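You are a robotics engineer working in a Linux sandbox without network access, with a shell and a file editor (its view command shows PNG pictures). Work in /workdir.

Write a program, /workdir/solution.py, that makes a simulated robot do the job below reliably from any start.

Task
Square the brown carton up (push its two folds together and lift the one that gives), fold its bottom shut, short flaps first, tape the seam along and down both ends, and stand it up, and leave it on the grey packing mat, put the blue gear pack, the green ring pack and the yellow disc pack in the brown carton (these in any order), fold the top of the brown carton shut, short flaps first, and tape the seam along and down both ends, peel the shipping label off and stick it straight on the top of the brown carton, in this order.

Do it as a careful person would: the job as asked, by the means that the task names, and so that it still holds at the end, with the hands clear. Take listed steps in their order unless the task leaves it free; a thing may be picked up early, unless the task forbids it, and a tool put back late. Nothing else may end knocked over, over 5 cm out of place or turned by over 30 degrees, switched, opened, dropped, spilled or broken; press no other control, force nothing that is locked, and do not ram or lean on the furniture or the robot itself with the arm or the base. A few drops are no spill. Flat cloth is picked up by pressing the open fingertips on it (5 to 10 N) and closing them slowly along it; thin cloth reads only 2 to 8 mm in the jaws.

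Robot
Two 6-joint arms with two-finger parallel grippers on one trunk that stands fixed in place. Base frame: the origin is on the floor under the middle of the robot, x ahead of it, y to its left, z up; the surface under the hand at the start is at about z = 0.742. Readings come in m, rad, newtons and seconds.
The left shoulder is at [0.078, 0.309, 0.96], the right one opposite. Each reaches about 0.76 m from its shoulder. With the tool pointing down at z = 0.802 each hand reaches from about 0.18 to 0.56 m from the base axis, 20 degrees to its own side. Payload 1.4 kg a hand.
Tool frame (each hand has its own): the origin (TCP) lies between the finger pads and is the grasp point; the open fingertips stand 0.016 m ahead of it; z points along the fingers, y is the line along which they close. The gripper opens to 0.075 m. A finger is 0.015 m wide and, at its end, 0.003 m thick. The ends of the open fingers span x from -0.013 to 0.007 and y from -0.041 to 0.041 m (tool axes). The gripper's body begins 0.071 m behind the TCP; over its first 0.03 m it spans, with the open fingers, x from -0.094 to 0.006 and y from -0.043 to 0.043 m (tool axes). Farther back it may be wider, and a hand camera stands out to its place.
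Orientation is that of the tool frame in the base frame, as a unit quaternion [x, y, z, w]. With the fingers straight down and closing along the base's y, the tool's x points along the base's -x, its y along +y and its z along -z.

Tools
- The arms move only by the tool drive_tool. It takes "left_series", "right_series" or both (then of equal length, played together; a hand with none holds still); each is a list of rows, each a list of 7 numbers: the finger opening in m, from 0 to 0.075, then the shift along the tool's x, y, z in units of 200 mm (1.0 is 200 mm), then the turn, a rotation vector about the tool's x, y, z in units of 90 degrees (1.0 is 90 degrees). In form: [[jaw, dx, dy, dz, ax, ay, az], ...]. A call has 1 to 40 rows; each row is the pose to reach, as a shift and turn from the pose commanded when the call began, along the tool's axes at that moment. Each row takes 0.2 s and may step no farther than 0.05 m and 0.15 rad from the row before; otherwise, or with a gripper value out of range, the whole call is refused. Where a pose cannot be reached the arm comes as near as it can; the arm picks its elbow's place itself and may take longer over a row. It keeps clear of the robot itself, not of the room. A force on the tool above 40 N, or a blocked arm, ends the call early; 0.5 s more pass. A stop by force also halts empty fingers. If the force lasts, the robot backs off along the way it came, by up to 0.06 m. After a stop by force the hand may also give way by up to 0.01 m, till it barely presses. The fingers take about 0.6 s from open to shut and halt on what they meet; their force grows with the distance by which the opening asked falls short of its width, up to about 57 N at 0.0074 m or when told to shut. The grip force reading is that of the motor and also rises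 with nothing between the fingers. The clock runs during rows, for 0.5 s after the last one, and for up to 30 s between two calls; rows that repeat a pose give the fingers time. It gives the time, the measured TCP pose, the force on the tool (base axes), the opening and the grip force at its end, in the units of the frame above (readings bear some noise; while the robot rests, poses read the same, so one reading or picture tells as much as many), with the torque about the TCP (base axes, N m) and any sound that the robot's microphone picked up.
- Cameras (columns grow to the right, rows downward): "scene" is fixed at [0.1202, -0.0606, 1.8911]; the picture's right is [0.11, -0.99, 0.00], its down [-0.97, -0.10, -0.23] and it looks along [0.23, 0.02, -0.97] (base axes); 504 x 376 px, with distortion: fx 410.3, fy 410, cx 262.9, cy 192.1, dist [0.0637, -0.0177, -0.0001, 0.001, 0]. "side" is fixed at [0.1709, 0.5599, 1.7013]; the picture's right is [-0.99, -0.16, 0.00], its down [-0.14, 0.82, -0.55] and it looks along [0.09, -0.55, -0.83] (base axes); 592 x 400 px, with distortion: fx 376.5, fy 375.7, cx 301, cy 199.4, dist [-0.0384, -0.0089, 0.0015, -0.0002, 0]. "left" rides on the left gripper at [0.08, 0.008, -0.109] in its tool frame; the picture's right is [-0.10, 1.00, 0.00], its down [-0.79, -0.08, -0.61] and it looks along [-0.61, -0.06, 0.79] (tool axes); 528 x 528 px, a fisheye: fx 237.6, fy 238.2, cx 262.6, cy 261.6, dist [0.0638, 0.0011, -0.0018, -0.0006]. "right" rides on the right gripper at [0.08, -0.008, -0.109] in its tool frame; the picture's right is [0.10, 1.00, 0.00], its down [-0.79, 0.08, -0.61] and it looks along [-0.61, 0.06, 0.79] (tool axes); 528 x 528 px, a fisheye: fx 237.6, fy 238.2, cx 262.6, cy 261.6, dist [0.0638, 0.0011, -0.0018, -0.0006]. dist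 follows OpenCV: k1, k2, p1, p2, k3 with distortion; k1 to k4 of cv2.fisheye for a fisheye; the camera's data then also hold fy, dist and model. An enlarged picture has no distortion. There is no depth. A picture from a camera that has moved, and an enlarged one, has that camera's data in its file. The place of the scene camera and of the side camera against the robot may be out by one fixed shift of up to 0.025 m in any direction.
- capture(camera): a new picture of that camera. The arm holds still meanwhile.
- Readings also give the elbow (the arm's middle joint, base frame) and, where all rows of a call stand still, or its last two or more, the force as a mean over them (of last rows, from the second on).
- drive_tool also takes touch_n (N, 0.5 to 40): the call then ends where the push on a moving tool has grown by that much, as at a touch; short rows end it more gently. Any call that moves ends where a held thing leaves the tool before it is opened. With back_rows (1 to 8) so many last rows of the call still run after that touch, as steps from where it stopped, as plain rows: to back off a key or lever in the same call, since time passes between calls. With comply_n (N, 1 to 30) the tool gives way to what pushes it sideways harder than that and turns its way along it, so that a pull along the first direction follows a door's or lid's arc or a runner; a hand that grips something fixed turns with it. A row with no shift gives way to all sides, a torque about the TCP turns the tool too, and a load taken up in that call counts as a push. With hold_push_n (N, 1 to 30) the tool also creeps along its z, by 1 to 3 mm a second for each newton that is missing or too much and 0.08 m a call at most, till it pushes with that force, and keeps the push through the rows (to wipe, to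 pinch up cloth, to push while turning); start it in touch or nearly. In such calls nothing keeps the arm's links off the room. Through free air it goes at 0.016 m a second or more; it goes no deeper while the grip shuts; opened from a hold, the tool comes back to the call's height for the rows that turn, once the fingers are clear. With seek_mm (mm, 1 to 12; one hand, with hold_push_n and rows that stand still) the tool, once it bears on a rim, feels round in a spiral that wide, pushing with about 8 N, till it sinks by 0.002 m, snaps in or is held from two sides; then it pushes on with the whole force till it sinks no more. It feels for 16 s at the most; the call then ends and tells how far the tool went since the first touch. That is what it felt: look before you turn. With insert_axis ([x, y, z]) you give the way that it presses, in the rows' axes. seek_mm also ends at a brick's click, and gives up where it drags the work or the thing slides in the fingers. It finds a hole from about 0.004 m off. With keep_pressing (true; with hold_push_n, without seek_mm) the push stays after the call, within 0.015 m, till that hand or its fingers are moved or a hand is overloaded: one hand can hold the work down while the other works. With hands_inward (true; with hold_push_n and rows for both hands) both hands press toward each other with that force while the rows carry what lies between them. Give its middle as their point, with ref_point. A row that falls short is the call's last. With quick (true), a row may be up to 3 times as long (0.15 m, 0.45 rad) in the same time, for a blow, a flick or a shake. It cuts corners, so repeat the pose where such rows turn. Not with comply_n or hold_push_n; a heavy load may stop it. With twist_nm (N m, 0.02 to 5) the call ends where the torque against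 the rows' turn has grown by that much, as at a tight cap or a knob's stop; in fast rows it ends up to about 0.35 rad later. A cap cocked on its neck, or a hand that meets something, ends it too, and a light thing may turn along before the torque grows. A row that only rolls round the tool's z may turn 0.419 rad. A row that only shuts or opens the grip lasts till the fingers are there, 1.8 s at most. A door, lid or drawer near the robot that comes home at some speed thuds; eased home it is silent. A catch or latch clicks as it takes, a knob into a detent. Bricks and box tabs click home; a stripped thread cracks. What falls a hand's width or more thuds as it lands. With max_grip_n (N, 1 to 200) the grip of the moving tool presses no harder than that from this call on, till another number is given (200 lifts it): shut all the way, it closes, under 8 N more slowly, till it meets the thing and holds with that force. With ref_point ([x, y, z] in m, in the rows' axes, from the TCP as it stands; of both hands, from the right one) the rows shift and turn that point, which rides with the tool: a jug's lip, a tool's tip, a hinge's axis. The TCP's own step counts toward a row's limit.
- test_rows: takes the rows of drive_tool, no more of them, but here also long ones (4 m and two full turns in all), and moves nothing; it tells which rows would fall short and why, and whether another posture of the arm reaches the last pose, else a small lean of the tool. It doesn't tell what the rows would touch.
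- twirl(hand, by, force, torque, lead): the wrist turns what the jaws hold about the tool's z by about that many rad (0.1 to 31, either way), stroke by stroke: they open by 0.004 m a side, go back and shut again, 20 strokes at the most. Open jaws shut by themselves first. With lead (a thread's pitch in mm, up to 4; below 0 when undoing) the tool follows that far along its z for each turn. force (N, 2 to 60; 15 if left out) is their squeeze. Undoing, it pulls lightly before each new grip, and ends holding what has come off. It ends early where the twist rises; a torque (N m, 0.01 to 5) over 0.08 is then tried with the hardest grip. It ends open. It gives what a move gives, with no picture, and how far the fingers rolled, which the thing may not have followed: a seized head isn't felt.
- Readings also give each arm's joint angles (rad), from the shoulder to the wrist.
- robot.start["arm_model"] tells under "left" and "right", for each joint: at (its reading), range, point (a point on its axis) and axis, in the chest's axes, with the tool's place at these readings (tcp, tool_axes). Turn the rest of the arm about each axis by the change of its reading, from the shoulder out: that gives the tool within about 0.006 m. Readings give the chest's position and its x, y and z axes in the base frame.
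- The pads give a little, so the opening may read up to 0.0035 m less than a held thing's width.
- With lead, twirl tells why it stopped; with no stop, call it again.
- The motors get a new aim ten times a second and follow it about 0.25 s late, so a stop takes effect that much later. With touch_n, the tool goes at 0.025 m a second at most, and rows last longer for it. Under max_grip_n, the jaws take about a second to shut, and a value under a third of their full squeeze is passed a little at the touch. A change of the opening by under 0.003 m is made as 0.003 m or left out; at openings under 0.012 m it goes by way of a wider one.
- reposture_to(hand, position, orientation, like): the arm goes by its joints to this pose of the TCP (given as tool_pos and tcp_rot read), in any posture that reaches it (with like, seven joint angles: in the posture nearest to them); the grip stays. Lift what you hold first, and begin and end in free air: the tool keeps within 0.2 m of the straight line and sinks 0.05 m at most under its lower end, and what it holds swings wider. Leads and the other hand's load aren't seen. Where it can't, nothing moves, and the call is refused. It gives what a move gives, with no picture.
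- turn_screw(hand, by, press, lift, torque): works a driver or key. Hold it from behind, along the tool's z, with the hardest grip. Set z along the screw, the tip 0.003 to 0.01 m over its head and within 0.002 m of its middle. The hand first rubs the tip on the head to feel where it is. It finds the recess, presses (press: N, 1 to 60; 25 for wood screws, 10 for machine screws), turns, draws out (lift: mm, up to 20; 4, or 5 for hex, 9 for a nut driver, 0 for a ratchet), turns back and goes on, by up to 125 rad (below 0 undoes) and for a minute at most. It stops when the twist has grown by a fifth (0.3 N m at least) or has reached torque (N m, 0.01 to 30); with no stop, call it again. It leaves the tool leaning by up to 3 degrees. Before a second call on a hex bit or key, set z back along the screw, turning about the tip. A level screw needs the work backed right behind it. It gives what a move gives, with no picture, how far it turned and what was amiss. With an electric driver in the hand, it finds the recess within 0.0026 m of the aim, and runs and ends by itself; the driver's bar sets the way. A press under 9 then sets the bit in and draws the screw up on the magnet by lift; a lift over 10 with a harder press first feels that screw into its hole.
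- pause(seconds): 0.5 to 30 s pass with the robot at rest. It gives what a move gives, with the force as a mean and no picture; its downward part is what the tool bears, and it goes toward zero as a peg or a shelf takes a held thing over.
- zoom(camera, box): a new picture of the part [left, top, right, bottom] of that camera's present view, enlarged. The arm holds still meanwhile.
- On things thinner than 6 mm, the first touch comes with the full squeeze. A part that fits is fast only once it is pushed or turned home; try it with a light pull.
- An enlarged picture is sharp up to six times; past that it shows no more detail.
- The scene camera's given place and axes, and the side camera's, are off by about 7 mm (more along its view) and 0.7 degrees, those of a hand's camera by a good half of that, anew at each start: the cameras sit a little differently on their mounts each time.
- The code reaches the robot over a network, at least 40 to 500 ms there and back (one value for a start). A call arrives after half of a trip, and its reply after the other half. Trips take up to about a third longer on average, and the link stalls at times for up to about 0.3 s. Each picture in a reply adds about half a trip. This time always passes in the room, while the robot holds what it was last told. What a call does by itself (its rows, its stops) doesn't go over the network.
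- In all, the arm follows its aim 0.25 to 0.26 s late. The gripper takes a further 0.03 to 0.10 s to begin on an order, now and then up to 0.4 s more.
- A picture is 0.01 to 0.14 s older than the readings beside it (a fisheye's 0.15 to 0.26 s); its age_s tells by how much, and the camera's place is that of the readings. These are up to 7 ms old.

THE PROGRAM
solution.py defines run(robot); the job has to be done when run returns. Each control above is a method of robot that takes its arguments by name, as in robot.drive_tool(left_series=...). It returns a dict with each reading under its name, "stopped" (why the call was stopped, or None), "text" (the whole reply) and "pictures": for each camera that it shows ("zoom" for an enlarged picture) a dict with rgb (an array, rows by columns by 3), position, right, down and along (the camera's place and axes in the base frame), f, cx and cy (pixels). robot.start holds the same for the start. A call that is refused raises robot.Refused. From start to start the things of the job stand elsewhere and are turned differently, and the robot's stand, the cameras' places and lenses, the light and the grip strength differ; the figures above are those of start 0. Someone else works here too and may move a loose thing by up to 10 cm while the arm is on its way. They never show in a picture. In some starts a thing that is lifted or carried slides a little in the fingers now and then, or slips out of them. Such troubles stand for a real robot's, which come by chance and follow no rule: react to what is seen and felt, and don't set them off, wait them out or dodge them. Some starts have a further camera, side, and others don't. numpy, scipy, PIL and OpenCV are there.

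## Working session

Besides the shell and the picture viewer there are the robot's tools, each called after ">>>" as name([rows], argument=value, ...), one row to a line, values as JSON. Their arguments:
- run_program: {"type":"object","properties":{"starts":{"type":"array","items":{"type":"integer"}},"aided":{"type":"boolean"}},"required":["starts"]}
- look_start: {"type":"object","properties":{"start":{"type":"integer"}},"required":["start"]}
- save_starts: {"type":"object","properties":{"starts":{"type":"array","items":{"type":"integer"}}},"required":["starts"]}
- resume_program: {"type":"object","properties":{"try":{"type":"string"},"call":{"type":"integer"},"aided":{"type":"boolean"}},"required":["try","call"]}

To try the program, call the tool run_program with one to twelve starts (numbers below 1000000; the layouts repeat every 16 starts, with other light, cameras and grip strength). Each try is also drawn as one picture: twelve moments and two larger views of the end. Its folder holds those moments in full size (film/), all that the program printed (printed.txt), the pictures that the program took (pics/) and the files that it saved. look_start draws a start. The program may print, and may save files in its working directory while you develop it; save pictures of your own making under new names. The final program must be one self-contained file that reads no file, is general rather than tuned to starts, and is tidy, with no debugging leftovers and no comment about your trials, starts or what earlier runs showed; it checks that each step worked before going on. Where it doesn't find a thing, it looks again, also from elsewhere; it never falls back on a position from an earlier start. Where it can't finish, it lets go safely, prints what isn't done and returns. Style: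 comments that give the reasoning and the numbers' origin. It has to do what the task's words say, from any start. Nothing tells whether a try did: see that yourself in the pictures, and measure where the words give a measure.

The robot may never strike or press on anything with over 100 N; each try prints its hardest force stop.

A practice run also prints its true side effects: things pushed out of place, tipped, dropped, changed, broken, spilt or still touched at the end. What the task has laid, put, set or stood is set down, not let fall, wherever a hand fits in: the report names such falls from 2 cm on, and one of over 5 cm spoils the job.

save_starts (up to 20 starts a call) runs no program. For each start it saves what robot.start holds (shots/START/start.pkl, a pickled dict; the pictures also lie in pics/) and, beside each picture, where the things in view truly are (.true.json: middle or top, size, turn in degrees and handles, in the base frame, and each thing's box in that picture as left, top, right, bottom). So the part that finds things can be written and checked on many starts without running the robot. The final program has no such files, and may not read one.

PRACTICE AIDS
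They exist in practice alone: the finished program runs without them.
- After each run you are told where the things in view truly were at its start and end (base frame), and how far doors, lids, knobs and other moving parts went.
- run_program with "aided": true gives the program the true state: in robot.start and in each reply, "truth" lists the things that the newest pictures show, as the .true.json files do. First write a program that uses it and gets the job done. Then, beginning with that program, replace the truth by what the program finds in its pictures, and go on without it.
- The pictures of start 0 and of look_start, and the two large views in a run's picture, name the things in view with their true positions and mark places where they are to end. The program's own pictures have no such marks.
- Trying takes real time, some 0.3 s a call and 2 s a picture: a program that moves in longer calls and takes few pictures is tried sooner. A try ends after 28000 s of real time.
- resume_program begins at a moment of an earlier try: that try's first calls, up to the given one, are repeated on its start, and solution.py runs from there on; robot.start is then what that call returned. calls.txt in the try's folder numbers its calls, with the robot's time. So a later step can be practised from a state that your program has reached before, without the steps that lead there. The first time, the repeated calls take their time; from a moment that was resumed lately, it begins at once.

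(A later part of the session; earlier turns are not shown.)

>>> run_program(starts=[3,5,8], aided=true)

```text
start 3: the program ran to its end; ended at 245 s after 109 calls; force stops 0; side effects: none; picture: runs/059_start3/film.png
truly, at the start (base frame, m): brown carton middle [0.476, -0.088, 0.744], turned -76.0 degrees; grey packing mat top [0.485, -0.2, 0.742], turned -90.0 degrees; blue gear pack middle [0.498, 0.085, 0.754], turned -175.0 degrees; brown carton inside top [0.432, -0.099, 0.82], turned -76.0 degrees; green ring pack middle [0.328, 0.078, 0.755], turned 153.0 degrees; yellow disc pack middle [0.386, 0.29, 0.754], turned -104.0 degrees; shipping label middle [0.665, 0.059, 0.815], turned -75.0 degrees; brown carton left bottom flap middle [0.385, -0.074, 0.75], turned to 0.0 degrees (shut 90.0, open 0.0); brown carton front bottom flap middle [0.389, -0.109, 0.744], turned to 0.0 degrees (shut 90.0, open 0.0); brown carton left wall middle [0.467, -0.054, 0.75], turned to 2.0 degrees (shut 90.0, open 0.0); brown carton back bottom flap middle [0.425, -0.255, 0.753], turned to 0.0 degrees (shut 90.0, open 0.0); brown carton back wall middle [0.511, -0.234, 0.753], turned to 178.0 degrees (shut 90.0, open 0.0); brown carton left top flap middle [0.55, -0.034, 0.75], turned to 0.0 degrees (shut 90.0, open 0.0); brown carton front top flap middle [0.562, -0.067, 0.744], turned to 0.0 degrees (shut 90.0, open 0.0); brown carton back top flap middle [0.597, -0.213, 0.753], turned to 0.0 degrees (shut 90.0, open 0.0); label feeder middle [0.723, 0.074, 0.777], turned -75.0 degrees
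truly, at the end (base frame, m): brown carton middle [0.476, -0.088, 0.744], turned -76.0 degrees; grey packing mat top [0.485, -0.2, 0.742], turned -90.0 degrees; blue gear pack middle [0.498, 0.085, 0.754], turned -175.0 degrees; brown carton inside top [0.432, -0.099, 0.82], turned -76.0 degrees; green ring pack middle [0.328, 0.078, 0.755], turned 153.0 degrees; yellow disc pack middle [0.386, 0.29, 0.754], turned -104.0 degrees; shipping label middle [0.665, 0.059, 0.815], turned -75.0 degrees; red tape gun middle [0.469, -0.541, 0.769], turned 10.0 degrees; brown carton right bottom flap middle [0.437, -0.288, 0.746], turned to -0.0 degrees (shut 90.0, open 0.0); brown carton back bottom flap middle [0.425, -0.255, 0.753], turned to 0.0 degrees (shut 90.0, open 0.0)
truly, parts that move: brown carton left bottom flap turns from 90 (shut) to 0 (open) degrees: 0 at the start, 0 to 0 on the way, 0 at the end; brown carton front bottom flap turns from 90 (shut) to 0 (open) degrees: 0 at the start, 0 to 0 on the way, 0 at the end; brown carton left wall turns from 90 (shut) to 0 (open) degrees: 2 at the start, 2 to 2 on the way, 2 at the end; brown carton back bottom flap turns from 90 (shut) to 0 (open) degrees: 0 at the start, 0 to 0 on the way, 0 at the end; brown carton back wall turns from 90 (shut) to 0 (open) degrees: 178 at the start, 178 to 178 on the way, 178 at the end; brown carton left top flap turns from 90 (shut) to 0 (open) degrees: 0 at the start, 0 to 0 on the way, 0 at the end; brown carton front top flap turns from 90 (shut) to 0 (open) degrees: 0 at the start, 0 to 0 on the way, 0 at the end; brown carton back top flap turns from 90 (shut) to 0 (open) degrees: 0 at the start, 0 to 0 on the way, 0 at the end

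start 5: the program ran to its end; ended at 244 s after 109 calls; force stops 0; side effects: none; picture: runs/059_start5/film.png
truly, at the start (base frame, m): brown carton middle [0.535, -0.275, 0.744], turned -90.0 degrees; grey packing mat top [0.535, -0.35, 0.742], turned -90.0 degrees; blue gear pack middle [0.576, -0.059, 0.754], turned 70.0 degrees; brown carton inside top [0.49, -0.275, 0.82], turned -90.0 degrees; green ring pack middle [0.374, -0.03, 0.755], turned 34.0 degrees; yellow disc pack middle [0.514, 0.106, 0.754], turned 22.0 degrees; shipping label middle [0.631, -0.04, 0.815], turned -90.0 degrees; brown carton left bottom flap middle [0.45, -0.24, 0.75], turned to 0.0 degrees (shut 90.0, open 0.0); brown carton front bottom flap middle [0.446, -0.275, 0.744], turned to 0.0 degrees (shut 90.0, open 0.0); brown carton back bottom flap middle [0.446, -0.425, 0.753], turned to 0.0 degrees (shut 90.0, open 0.0); brown carton left wall middle [0.535, -0.24, 0.75], turned to 2.0 degrees (shut 90.0, open 0.0); brown carton right bottom flap middle [0.45, -0.46, 0.746], turned to -0.0 degrees (shut 90.0, open 0.0); brown carton back wall middle [0.535, -0.425, 0.753], turned to 178.0 degrees (shut 90.0, open 0.0); brown carton right wall middle [0.535, -0.46, 0.746], turned to 2.0 degrees (shut 90.0, open 0.0); brown carton left top flap middle [0.62, -0.24, 0.75], turned to 0.0 degrees (shut 90.0, open 0.0); brown carton front top flap middle [0.624, -0.275, 0.744], turned to 0.0 degrees (shut 90.0, open 0.0)
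truly, at the end (base frame, m): brown carton middle [0.535, -0.275, 0.744], turned -90.0 degrees; grey packing mat top [0.535, -0.35, 0.742], turned -90.0 degrees; blue gear pack middle [0.576, -0.059, 0.754], turned 70.0 degrees; brown carton inside top [0.49, -0.275, 0.82], turned -90.0 degrees; green ring pack middle [0.374, -0.03, 0.755], turned 34.0 degrees; yellow disc pack middle [0.514, 0.106, 0.754], turned 22.0 degrees; shipping label middle [0.631, -0.04, 0.815], turned -90.0 degrees; brown carton right bottom flap middle [0.45, -0.46, 0.746], turned to -0.0 degrees (shut 90.0, open 0.0); brown carton back bottom flap middle [0.446, -0.425, 0.753], turned to 0.0 degrees (shut 90.0, open 0.0); brown carton right wall middle [0.535, -0.46, 0.746], turned to 2.0 degrees (shut 90.0, open 0.0); brown carton back wall middle [0.535, -0.425, 0.753], turned to 178.0 degrees (shut 90.0, open 0.0); brown carton front bottom flap middle [0.446, -0.275, 0.744], turned to 0.0 degrees (shut 90.0, open 0.0); red tape gun middle [0.519, -0.691, 0.769], turned 10.0 degrees; brown carton left bottom flap middle [0.45, -0.24, 0.75], turned to 0.0 degrees (shut 90.0, open 0.0)
truly, parts that move: brown carton left bottom flap turns from 90 (shut) to 0 (open) degrees: 0 at the start, 0 to 0 on the way, 0 at the end; brown carton front bottom flap turns from 90 (shut) to 0 (open) degrees: 0 at the start, 0 to 0 on the way, 0 at the end; brown carton back bottom flap turns from 90 (shut) to 0 (open) degrees: 0 at the start, 0 to 0 on the way, 0 at the end; brown carton left wall turns from 90 (shut) to 0 (open) degrees: 2 at the start, 2 to 2 on the way, 2 at the end; brown carton right bottom flap turns from 90 (shut) to 0 (open) degrees: -0 at the start, -0 to -0 on the way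, -0 at the end; brown carton back wall turns from 90 (shut) to 0 (open) degrees: 178 at the start, 178 to 178 on the way, 178 at the end; brown carton right wall turns from 90 (shut) to 0 (open) degrees: 2 at the start, 2 to 2 on the way, 2 at the end; brown carton left top flap turns from 90 (shut) to 0 (open) degrees: 0 at the start, 0 to 0 on the way, 0 at the end

start 8: the program ran to its end; ended at 279 s after 109 calls; force stops 0; side effects: none; picture: runs/059_start8/film.png
truly, at the start (base frame, m): brown carton middle [0.385, -0.125, 0.744], turned -90.0 degrees; grey packing mat top [0.385, -0.2, 0.742], turned -90.0 degrees; blue gear pack middle [0.391, 0.185, 0.754], turned 66.0 degrees; brown carton inside top [0.34, -0.125, 0.82], turned -90.0 degrees; green ring pack middle [0.282, 0.074, 0.755], turned 126.0 degrees; yellow disc pack middle [0.48, 0.23, 0.754], turned 78.0 degrees; shipping label middle [0.481, 0.11, 0.815], turned -90.0 degrees; brown carton left bottom flap middle [0.3, -0.09, 0.75], turned to 0.0 degrees (shut 90.0, open 0.0); brown carton front bottom flap middle [0.296, -0.125, 0.744], turned to 0.0 degrees (shut 90.0, open 0.0); brown carton left wall middle [0.385, -0.09, 0.75], turned to 2.0 degrees (shut 90.0, open 0.0); brown carton back bottom flap middle [0.296, -0.275, 0.753], turned to 0.0 degrees (shut 90.0, open 0.0); brown carton back wall middle [0.385, -0.275, 0.753], turned to 178.0 degrees (shut 90.0, open 0.0); brown carton left top flap middle [0.47, -0.09, 0.75], turned to 0.0 degrees (shut 90.0, open 0.0); brown carton right bottom flap middle [0.3, -0.31, 0.746], turned to -0.0 degrees (shut 90.0, open 0.0); label feeder middle [0.541, 0.11, 0.777], turned -90.0 degrees; brown carton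 front top flap middle [0.474, -0.125, 0.744], turned to 0.0 degrees (shut 90.0, open 0.0)
truly, at the end (base frame, m): brown carton middle [0.385, -0.125, 0.744], turned -90.0 degrees; grey packing mat top [0.385, -0.2, 0.742], turned -90.0 degrees; blue gear pack middle [0.391, 0.185, 0.754], turned 66.0 degrees; brown carton inside top [0.34, -0.125, 0.82], turned -90.0 degrees; green ring pack middle [0.282, 0.074, 0.755], turned 126.0 degrees; yellow disc pack middle [0.48, 0.23, 0.754], turned 78.0 degrees; shipping label middle [0.481, 0.11, 0.815], turned -90.0 degrees; red tape gun middle [0.369, -0.541, 0.769], turned 10.0 degrees; brown carton right bottom flap middle [0.3, -0.31, 0.746], turned to -0.0 degrees (shut 90.0, open 0.0); brown carton back bottom flap middle [0.296, -0.275, 0.753], turned to 0.0 degrees (shut 90.0, open 0.0); brown carton right wall middle [0.385, -0.31, 0.746], turned to 2.0 degrees (shut 90.0, open 0.0); brown carton back wall middle [0.385, -0.275, 0.753], turned to 178.0 degrees (shut 90.0, open 0.0); brown carton right top flap middle [0.47, -0.31, 0.746], turned to -0.0 degrees (shut 90.0, open 0.0); brown carton back top flap middle [0.474, -0.275, 0.753], turned to 0.0 degrees (shut 90.0, open 0.0)
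truly, parts that move: brown carton left bottom flap turns from 90 (shut) to 0 (open) degrees: 0 at the start, 0 to 0 on the way, 0 at the end; brown carton front bottom flap turns from 90 (shut) to 0 (open) degrees: 0 at the start, 0 to 0 on the way, 0 at the end; brown carton left wall turns from 90 (shut) to 0 (open) degrees: 2 at the start, 2 to 2 on the way, 2 at the end; brown carton back bottom flap turns from 90 (shut) to 0 (open) degrees: 0 at the start, 0 to 0 on the way, 0 at the end; brown carton back wall turns from 90 (shut) to 0 (open) degrees: 178 at the start, 178 to 178 on the way, 178 at the end; brown carton left top flap turns from 90 (shut) to 0 (open) degrees: 0 at the start, 0 to 0 on the way, 0 at the end; brown carton right bottom flap turns from 90 (shut) to 0 (open) degrees: -0 at the start, -0 to -0 on the way, -0 at the end; brown carton front top flap turns from 90 (shut) to 0 (open) degrees: 0 at the start, 0 to 0 on the way, 0 at the end
```

```bash
cd /workdir && ls && ls runs | tail -8 && ls src exp
```

```text
__pycache__
exp
lastm.sh
lib.py
mk.sh
mont.py
pics
rect.py
runs
shots
solution.py
src
start0
tmp
054_start19
055_start19
056_start19
057_start19
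058_start19
059_start3
059_start5
059_start8
exp:
e1.py
e10.py
e11.py
e12.py
e13.py
e14.py
e15.py
e16.py
e17.py
e18.py
e19.py
e2.py
e20.py
e21.py
e22.py
e23.py
e24.py
e25.py
e26.py
e27.py
e28.py
e29.py
e3.py
e30.py
e31.py
e32.py
e33.py
e34.py
e35.py
e36.py
e37.py
e38.py
e39.py
e4.py
e40.py
e41.py
e42.py
e5.py
e6.py
e7.py
e8.py
e9.py

src:
arm0.py
cam0.py
geo0.py
kin.py
plan0.py
steps0.py
```

```bash
cd /workdir && cat src/kin.py src/arm0.py src/cam0.py
```

```text
import math
import numpy as np
import cv2
from scipy.spatial.transform import Rotation as Rot
np.set_printoptions(precision=4, suppress=True, linewidth=200)

X, Y, Z = np.eye(3)
def V(*a): return np.array(a, float)
def unit(v):
    v = np.asarray(v, float); return v / np.linalg.norm(v)
def rot(axis, deg): return Rot.from_rotvec(unit(axis) * math.radians(deg)).as_matrix()
def logR(R): return Rot.from_matrix(R).as_rotvec()
def expR(v): return Rot.from_rotvec(v).as_matrix()
def pose(p, R=np.eye(3)):
    T = np.eye(4); T[:3, :3] = R; T[:3, 3] = p; return T
def inv(T): return pose(-T[:3, :3].T @ T[:3, 3], T[:3, :3].T)
def app(T, p): return np.asarray(p) @ T[:3, :3].T + T[:3, 3]
def shifted(T, d): return pose(T[:3, 3] + d, T[:3, :3])
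def aim(z, x=None, y=None):
    z = unit(z)
    if x is not None:
        x = unit(x - z * (z @ x)); y = np.cross(z, x)
    else:
        y = unit(y - z * (z @ y)); x = np.cross(y, z)
    return np.column_stack([x, y, z])
def mix(A, B, s):
    return pose(A[:3, 3] * (1 - s) + B[:3, 3] * s, A[:3, :3] @ expR(s * logR(A[:3, :3].T @ B[:3, :3])))
DOWN = aim(-Z, x=-X)
BASE = {'left': V(0.06, 0.3, 0.96), 'right': V(0.06, -0.3, 0.96)}
SGN = {'left': -1, 'right': 1}
LO = V(-2.583, -1.536, 0.035, -1.536, 0.035, -2.059)
HI = V(3.019, 2.059, 3.054, 1.536, 3.107, 2.059)
def Ry(a):
    c, s = math.cos(a), math.sin(a); return np.array([[c, 0, s], [0, 1, 0], [-s, 0, c]])
def Rz(a):
    c, s = math.cos(a), math.sin(a); return np.array([[c, -s, 0], [s, c, 0], [0, 0, 1]])
def Rx(a):
    c, s = math.cos(a), math.sin(a); return np.array([[1, 0, 0], [0, c, -s], [0, s, c]])
def fk(side, q, links=False):
    s = SGN[side]; h = math.pi / 2
    R = Rz(s * q[0]); p1 = BASE[side] + R @ V(0.02, 0, 0)
    R = R @ Ry(q[1]); p2 = p1 + R @ V(0, 0, 0.264)
    R = R @ Ry(q[2] - h); p3 = p2 + R @ V(0.245, 0, 0.06)
    R = R @ Ry(q[3] - h); p4 = p3 + R @ V(0, 0, -0.074)
    R = R @ Rx(-s * (q[4] - h)) @ Rz(-s * q[5])
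    T = pose(p4 + R @ V(-0.044, 0, -0.1663), R @ DOWN)
    return (T, [p1, p2, p3, p4]) if links else T
def ik(side, T):
    """Elbow-up solution; returns (q, margin) with margin in rad to the nearest limit (negative: out of reach)."""
    s = SGN[side]; h = math.pi / 2
    R = T[:3, :3] @ DOWN.T
    w = T[:3, 3] - R @ V(-0.044, 0, -0.1663) - BASE[side]
    yaw = math.atan2(w[1], w[0])
    M = Rz(-yaw) @ R
    b = math.asin(np.clip(-M[1, 2], -1, 1)); a = math.atan2(M[0, 2], M[2, 2]); c = math.atan2(M[1, 0], M[1, 1])
    r = math.hypot(w[0], w[1]) - 0.02 + 0.074 * math.sin(a); z = w[2] + 0.074 * math.cos(a)
    l1, l2 = 0.264, math.hypot(0.245, 0.06); d = math.hypot(r, z)
    ce = (d * d - l1 * l1 - l2 * l2) / (2 * l1 * l2)
    e = math.acos(np.clip(ce, -1, 1))
    q1 = math.atan2(r, z) - math.atan2(l2 * math.sin(e), l1 + l2 * math.cos(e))
    q2 = e + math.atan2(0.06, 0.245)
    q = V(s * yaw, q1, q2, a - q1 - q2 + math.pi, h - s * b, -s * c)
    m = min((q - LO).min(), (HI - q).min(), (l1 + l2 - d) * 10)
    return q, m

SIDES = ('left', 'right')
KP = V(80, 80, 80, 10, 10, 10)
BAND = V(0.006, 0.019, 0.017, 0.024, 0.019, 0.018)
def jac(side, q):
    T, (p1, p2, p3, p4) = fk(side, q, True); s = SGN[side]
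    y = Rz(s * q[0]) @ Y
    ax = [s * Z, y, y, y, -s * Rz(s * q[0]) @ Ry(q[1] + q[2] + q[3] - math.pi) @ X, s * T[:3, 2]]
    ps = [BASE[side], p1, p2, p3, p4, p4]
    return np.array([np.r_[np.cross(a, T[:3, 3] - p), a] for a, p in zip(ax, ps)]).T
TIP = V(0, 0, 0.016)
class Bot:
    def __init__(s, robot):
        s.robot = robot; s.truth = {}
        s.take(robot.start)
        s.log = []; s.pics = dict(robot.start.get('pictures') or {})
        s.S = None
        if robot.start.get('time', 1) > 0:
            import glob, pickle
            best = (9, None, None)
            for f in sorted(glob.glob('/workdir/runs/*/state.pkl'), reverse=True)[:40]:
                for e in pickle.load(open(f, 'rb')):
                    d = 0.01 * abs(e['time'] - robot.start['time']) + sum(abs(e['T'][h] - s.T[h]).max() for h in SIDES)
                    if d < best[0] and 'S' in e: best = (d, e, f)
            print('resumed', robot.start['time'], best[0], best[2], best[1]['time'])
            e = best[1]; s.S = e['S']; s.truth = {**e['truth'], **s.truth}
        else:
            s.S = dict(des=dict(s.T), cmd=dict(s.T), jaw={h: 0.075 for h in SIDES}, fr={h: np.zeros(6) for h in SIDES}, push={h: np.zeros(3) for h in SIDES},
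                       at={h: TIP for h in SIDES}, mass={h: (0, TIP) for h in SIDES}, mem={})
        s.__dict__.update(s.S)
        if robot.start['time'] == 0:
            for h in SIDES:
                T = s.T[h]
                s.take(robot.reposture_to(hand=h, position=T[:3, 3].tolist(), orientation=Rot.from_matrix(T[:3, :3]).as_quat().tolist()))
            s.save()
    def save(s):
        import pickle, copy
        s.log.append(copy.deepcopy(dict(time=s.r['time'], T=s.T, S=s.S, F=s.F, M=s.M, q=s.q, truth=s.truth, stopped=s.r['stopped'], text=s.r['text'])))
        pickle.dump(s.log, open('state.pkl', 'wb'))
    def take(s, r):
        if 'left_tool_pos' in r:
            s.r = r
            s.T = {h: pose(r[h + '_tool_pos'], Rot.from_quat(r[h + '_tcp_rot']).as_matrix()) for h in SIDES}
            s.F = {h: np.array(r[h + '_ft_force']) for h in SIDES}
            s.M = {h: np.array(r[h + '_ft_torque']) for h in SIDES}
            s.q = {h: np.delete(r[h + '_joint angles'], 2) for h in SIDES}
            s.gap = {h: r[h + '_finger_gap'] for h in SIDES}
        for t in r.get('truth') or []:
            s.truth[t['name']] = t
        return r
    def command(s, h, T, F, last):
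        q, m = ik(h, T)
        q = np.clip(q, LO + 0.01, HI - 0.01); q[2] = max(q[2], 0.3)
        s.fr[h] = np.clip(s.fr[h] + (q - last) / 0.002, -1, 1)
        mass, cog = s.mass[h]; W = Z * 9.81 * mass
        w = np.r_[F + W, np.cross(T[:3, :3] @ s.at[h], F) + np.cross(T[:3, :3] @ cog, W)]
        qc = np.clip(q + BAND * s.fr[h] + jac(h, q).T @ w / KP, LO + 0.005, HI - 0.005); qc[2] = max(qc[2], 0.27)
        return q, fk(h, qc), m
    def go(s, left=None, right=None, step=0.025, turn=0.1, hold=0, jl=None, jr=None, fl=None, fr_=None, quiet=False, tag='', n=1, **kw):
        way = {h: (w if isinstance(w, list) else [w]) for h, w in (('left', left), ('right', right)) if w is not None}
        m = max([len(w) for w in way.values()] or [1]); force = {}
        for h, j, f in (('left', jl, fl), ('right', jr, fr_)):
            if j is not None: s.jaw[h] = j
            if (j is not None or f is not None) and h not in way: way[h] = [s.des[h]] * m
            force[h] = [s.push[h]] * m if f is None else f if isinstance(f, list) else [s.push[h] + (f - s.push[h]) * (i + 1) / m for i in range(m)]
        seq = {h: [] for h in way}; last = {h: ik(h, s.des[h])[0] for h in way}; worst = {h: 9 for h in way}
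        for i in range(m):
            k = n
            for h in way:
                A, B = s.des[h], way[h][i]
                k = max(k, math.ceil(np.linalg.norm(B[:3, 3] - A[:3, 3]) / step - 1e-6), math.ceil(np.linalg.norm(logR(A[:3, :3].T @ B[:3, :3])) / turn - 1e-6))
            for h in way:
                for j in range(k):
                    u = (j + 1) / k
                    last[h], C, mg = s.command(h, mix(s.des[h], way[h][i], u), s.push[h] * (1 - u) + force[h][i] * u, last[h]); seq[h].append(C); worst[h] = min(worst[h], mg)
                s.des[h] = way[h][i]; s.push[h] = np.array(force[h][i], float)
        for h in way:
            if worst[h] < 0: print('  !! reach', h, round(worst[h], 3), ik(h, s.des[h])[0])
        rows = {h: [] for h in way}; cur = dict(s.cmd)
        for i in range(len(next(iter(seq.values())))):
            k = max(max(math.ceil(np.linalg.norm(seq[h][i][:3, 3] - cur[h][:3, 3]) / 0.048), math.ceil(np.linalg.norm(logR(cur[h][:3, :3].T @ seq[h][i][:3, :3])) / 0.145), 1) for h in way)
            for h in way:
                rows[h] += [mix(cur[h], seq[h][i], (j + 1) / k) for j in range(k)]; cur[h] = seq[h][i]
        for h in way: rows[h] += [cur[h]] * hold
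        N = len(next(iter(rows.values())))
        for a in range(0, N, 40):
            args = {}
            for h in way:
                Ci = inv(s.cmd[h]); D = [Ci @ T for T in rows[h][a:a + 40]]
                args[h + '_series'] = [[float(s.jaw[h])] + (d[:3, 3] / 0.2).tolist() + (logR(d[:3, :3]) / (math.pi / 2)).tolist() for d in D]
            r = s.take(s.robot.drive_tool(**args, **kw))
            for h in way: s.cmd[h] = rows[h][a:a + 40][-1]
            extra = [l[:170] for l in r['text'].split('\n') if not l.startswith(('time', 'left_', 'right_', 'chest', 'left joints', 'right joints', 'stops so far'))]
            if extra: print('   >>', extra)
            if r['stopped'] or 'out of reach' in r['text']:
                for h in (SIDES if r['stopped'] and 'reach' not in r['text'] else way): s.cmd[h] = s.des[h] = s.T[h].copy(); s.push[h] = np.zeros(3)
                s.save(); break
            s.save()
        if not quiet:
            for h in way: s.tell(h, tag)
        return r
    def felt(s, h):
        """force that the tool exerts at s.at, by the joints' lag beyond their friction"""
        q = s.q[h]; J = jac(h, q); T = s.T[h]; mass, cog = s.mass[h]; W = Z * 9.81 * mass
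        tau = KP * (ik(h, s.cmd[h])[0] - q - BAND * s.fr[h]) - J.T @ np.r_[W, np.cross(T[:3, :3] @ cog, W)]
        Jp = J[:3] + np.cross(J[3:].T, T[:3, :3] @ s.at[h]).T; w = 1 / (KP * BAND)
        return np.linalg.lstsq(Jp.T * w[:, None], tau * w, rcond=None)[0]
    def tell(s, h, tag=''):
        f = lambda v, k=1: '[' + ' '.join('%.*f' % (k, x) for x in v) + ']'
        print('t%.1f' % s.r['time'], tag, h[0], f(s.T[h][:3, 3], 3), 'e', f((s.T[h][:3, 3] - s.des[h][:3, 3]) * 1000, 0), f(np.degrees(logR(s.T[h][:3, :3] @ s.des[h][:3, :3].T)), 0), 'push', f(s.felt(h), 0), 'F', f(s.F[h], 0), 'g%.1f' % (s.gap[h] * 1000))
    def cap(s, cam):
        s.pics[cam] = s.take(s.robot.capture(camera=cam))['pictures'][cam]
        return s.pics[cam]
    def zoom(s, cam, box):
        return s.take(s.robot.zoom(camera=cam, box=[int(b) for b in box]))['pictures']['zoom']
    def zoom_at(s, cam, p, size):
        pic = s.pics.get(cam) or s.cap(cam); u = project(pic, p); d = np.linalg.norm(p - pic['position']); w = pic['f'] * size / d / 2
        H, W = pic['rgb'].shape[:2]; w = min(max(w, W / 12), W / 2 - 1); h = w * H / W
        cx = np.clip(u[0], w, W - w); cy = np.clip(u[1], h, H - h)
        return s.zoom(cam, [cx - w, cy - h, cx + w, cy + h])
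    def show(s, *keys):
        for n, t in s.truth.items():
            if any(k in n for k in keys):
                print('   ', n, {k: v for k, v in t.items() if k not in ('name', 'box', 'moves', 'shut_open', 'size')})
    def angles(s):
        print('    ang', ' '.join('%s=%.0f' % (''.join(w[0] for w in n.split()[2:4]), t['now']) for n, t in sorted(s.truth.items(), key=lambda a: a[0].split()[3:4]) if 'now' in t))
def tip_at(p, R): return pose(np.asarray(p) - R @ TIP, R)
def ori(az, tilt, roll=0): return rot(Z, az) @ rot(Y, -tilt) @ rot(Z, roll) @ DOWN
def put(p, R, at=TIP): return pose(np.asarray(p) - R @ at, R)
def servo(b, h, T, at=TIP, axes=(0, 1, 2), tol=0.001, tries=3, **kw):
    """go to T and work off what is left by shifting the aim"""
    b.go(**{h: T}, hold=1, **kw); off = np.zeros(3); m = np.zeros(3); m[list(axes)] = 1
    for _ in range(tries):
        e = (app(T, at) - app(b.T[h], at)) * m
        if np.abs(e).max() < tol: break
        off += e * 0.8
        b.go(**{h: shifted(T, off)}, hold=1, quiet=True)
    print('   servo', h, ((app(b.T[h], at) - app(T, at)) * 1000).round(1), (off * 1000).round(1))
def floor(b, h, p, R, at=TIP, down=0.025):
    b.at[h] = at
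    b.go(**{h: put(p + Z * 0.015, R, at)}, quiet=True)
    zs = []
    for d in (0.005, -0.002, -0.009):
        b.go(**{h: put(p + Z * d, R, at)}, step=0.004, hold=1, quiet=True)
        zs.append(app(b.T[h], at)[2])
    print('   floor', h, np.array(zs), b.F[h], b.felt(h))
    return zs[-1]

def project(pic, P):
    P = np.asarray(P, float); Q = (P - pic['position']) @ np.array([pic['right'], pic['down'], pic['along']]).T
    x, y, z = Q[..., 0], Q[..., 1], Q[..., 2]; k = pic.get('dist'); fy = pic.get('fy', pic['f'])
    if pic.get('model') == 'fisheye':
        r = np.hypot(x, y) + 1e-12; t = np.arctan2(r, z); t2 = t * t
        d = t * (1 + t2 * (k[0] + t2 * (k[1] + t2 * (k[2] + t2 * k[3])))) / r
        u, v = x * d, y * d
    else:
        u, v = x / z, y / z
        if k is not None:
            r2 = u * u + v * v; g = 1 + r2 * (k[0] + r2 * (k[1] + r2 * k[4]))
            u, v = u * g + 2 * k[2] * u * v + k[3] * (r2 + 2 * u * u), v * g + k[2] * (r2 + 2 * v * v) + 2 * k[3] * u * v
    return np.stack([pic['cx'] + pic['f'] * u, pic['cy'] + fy * v], -1)
```

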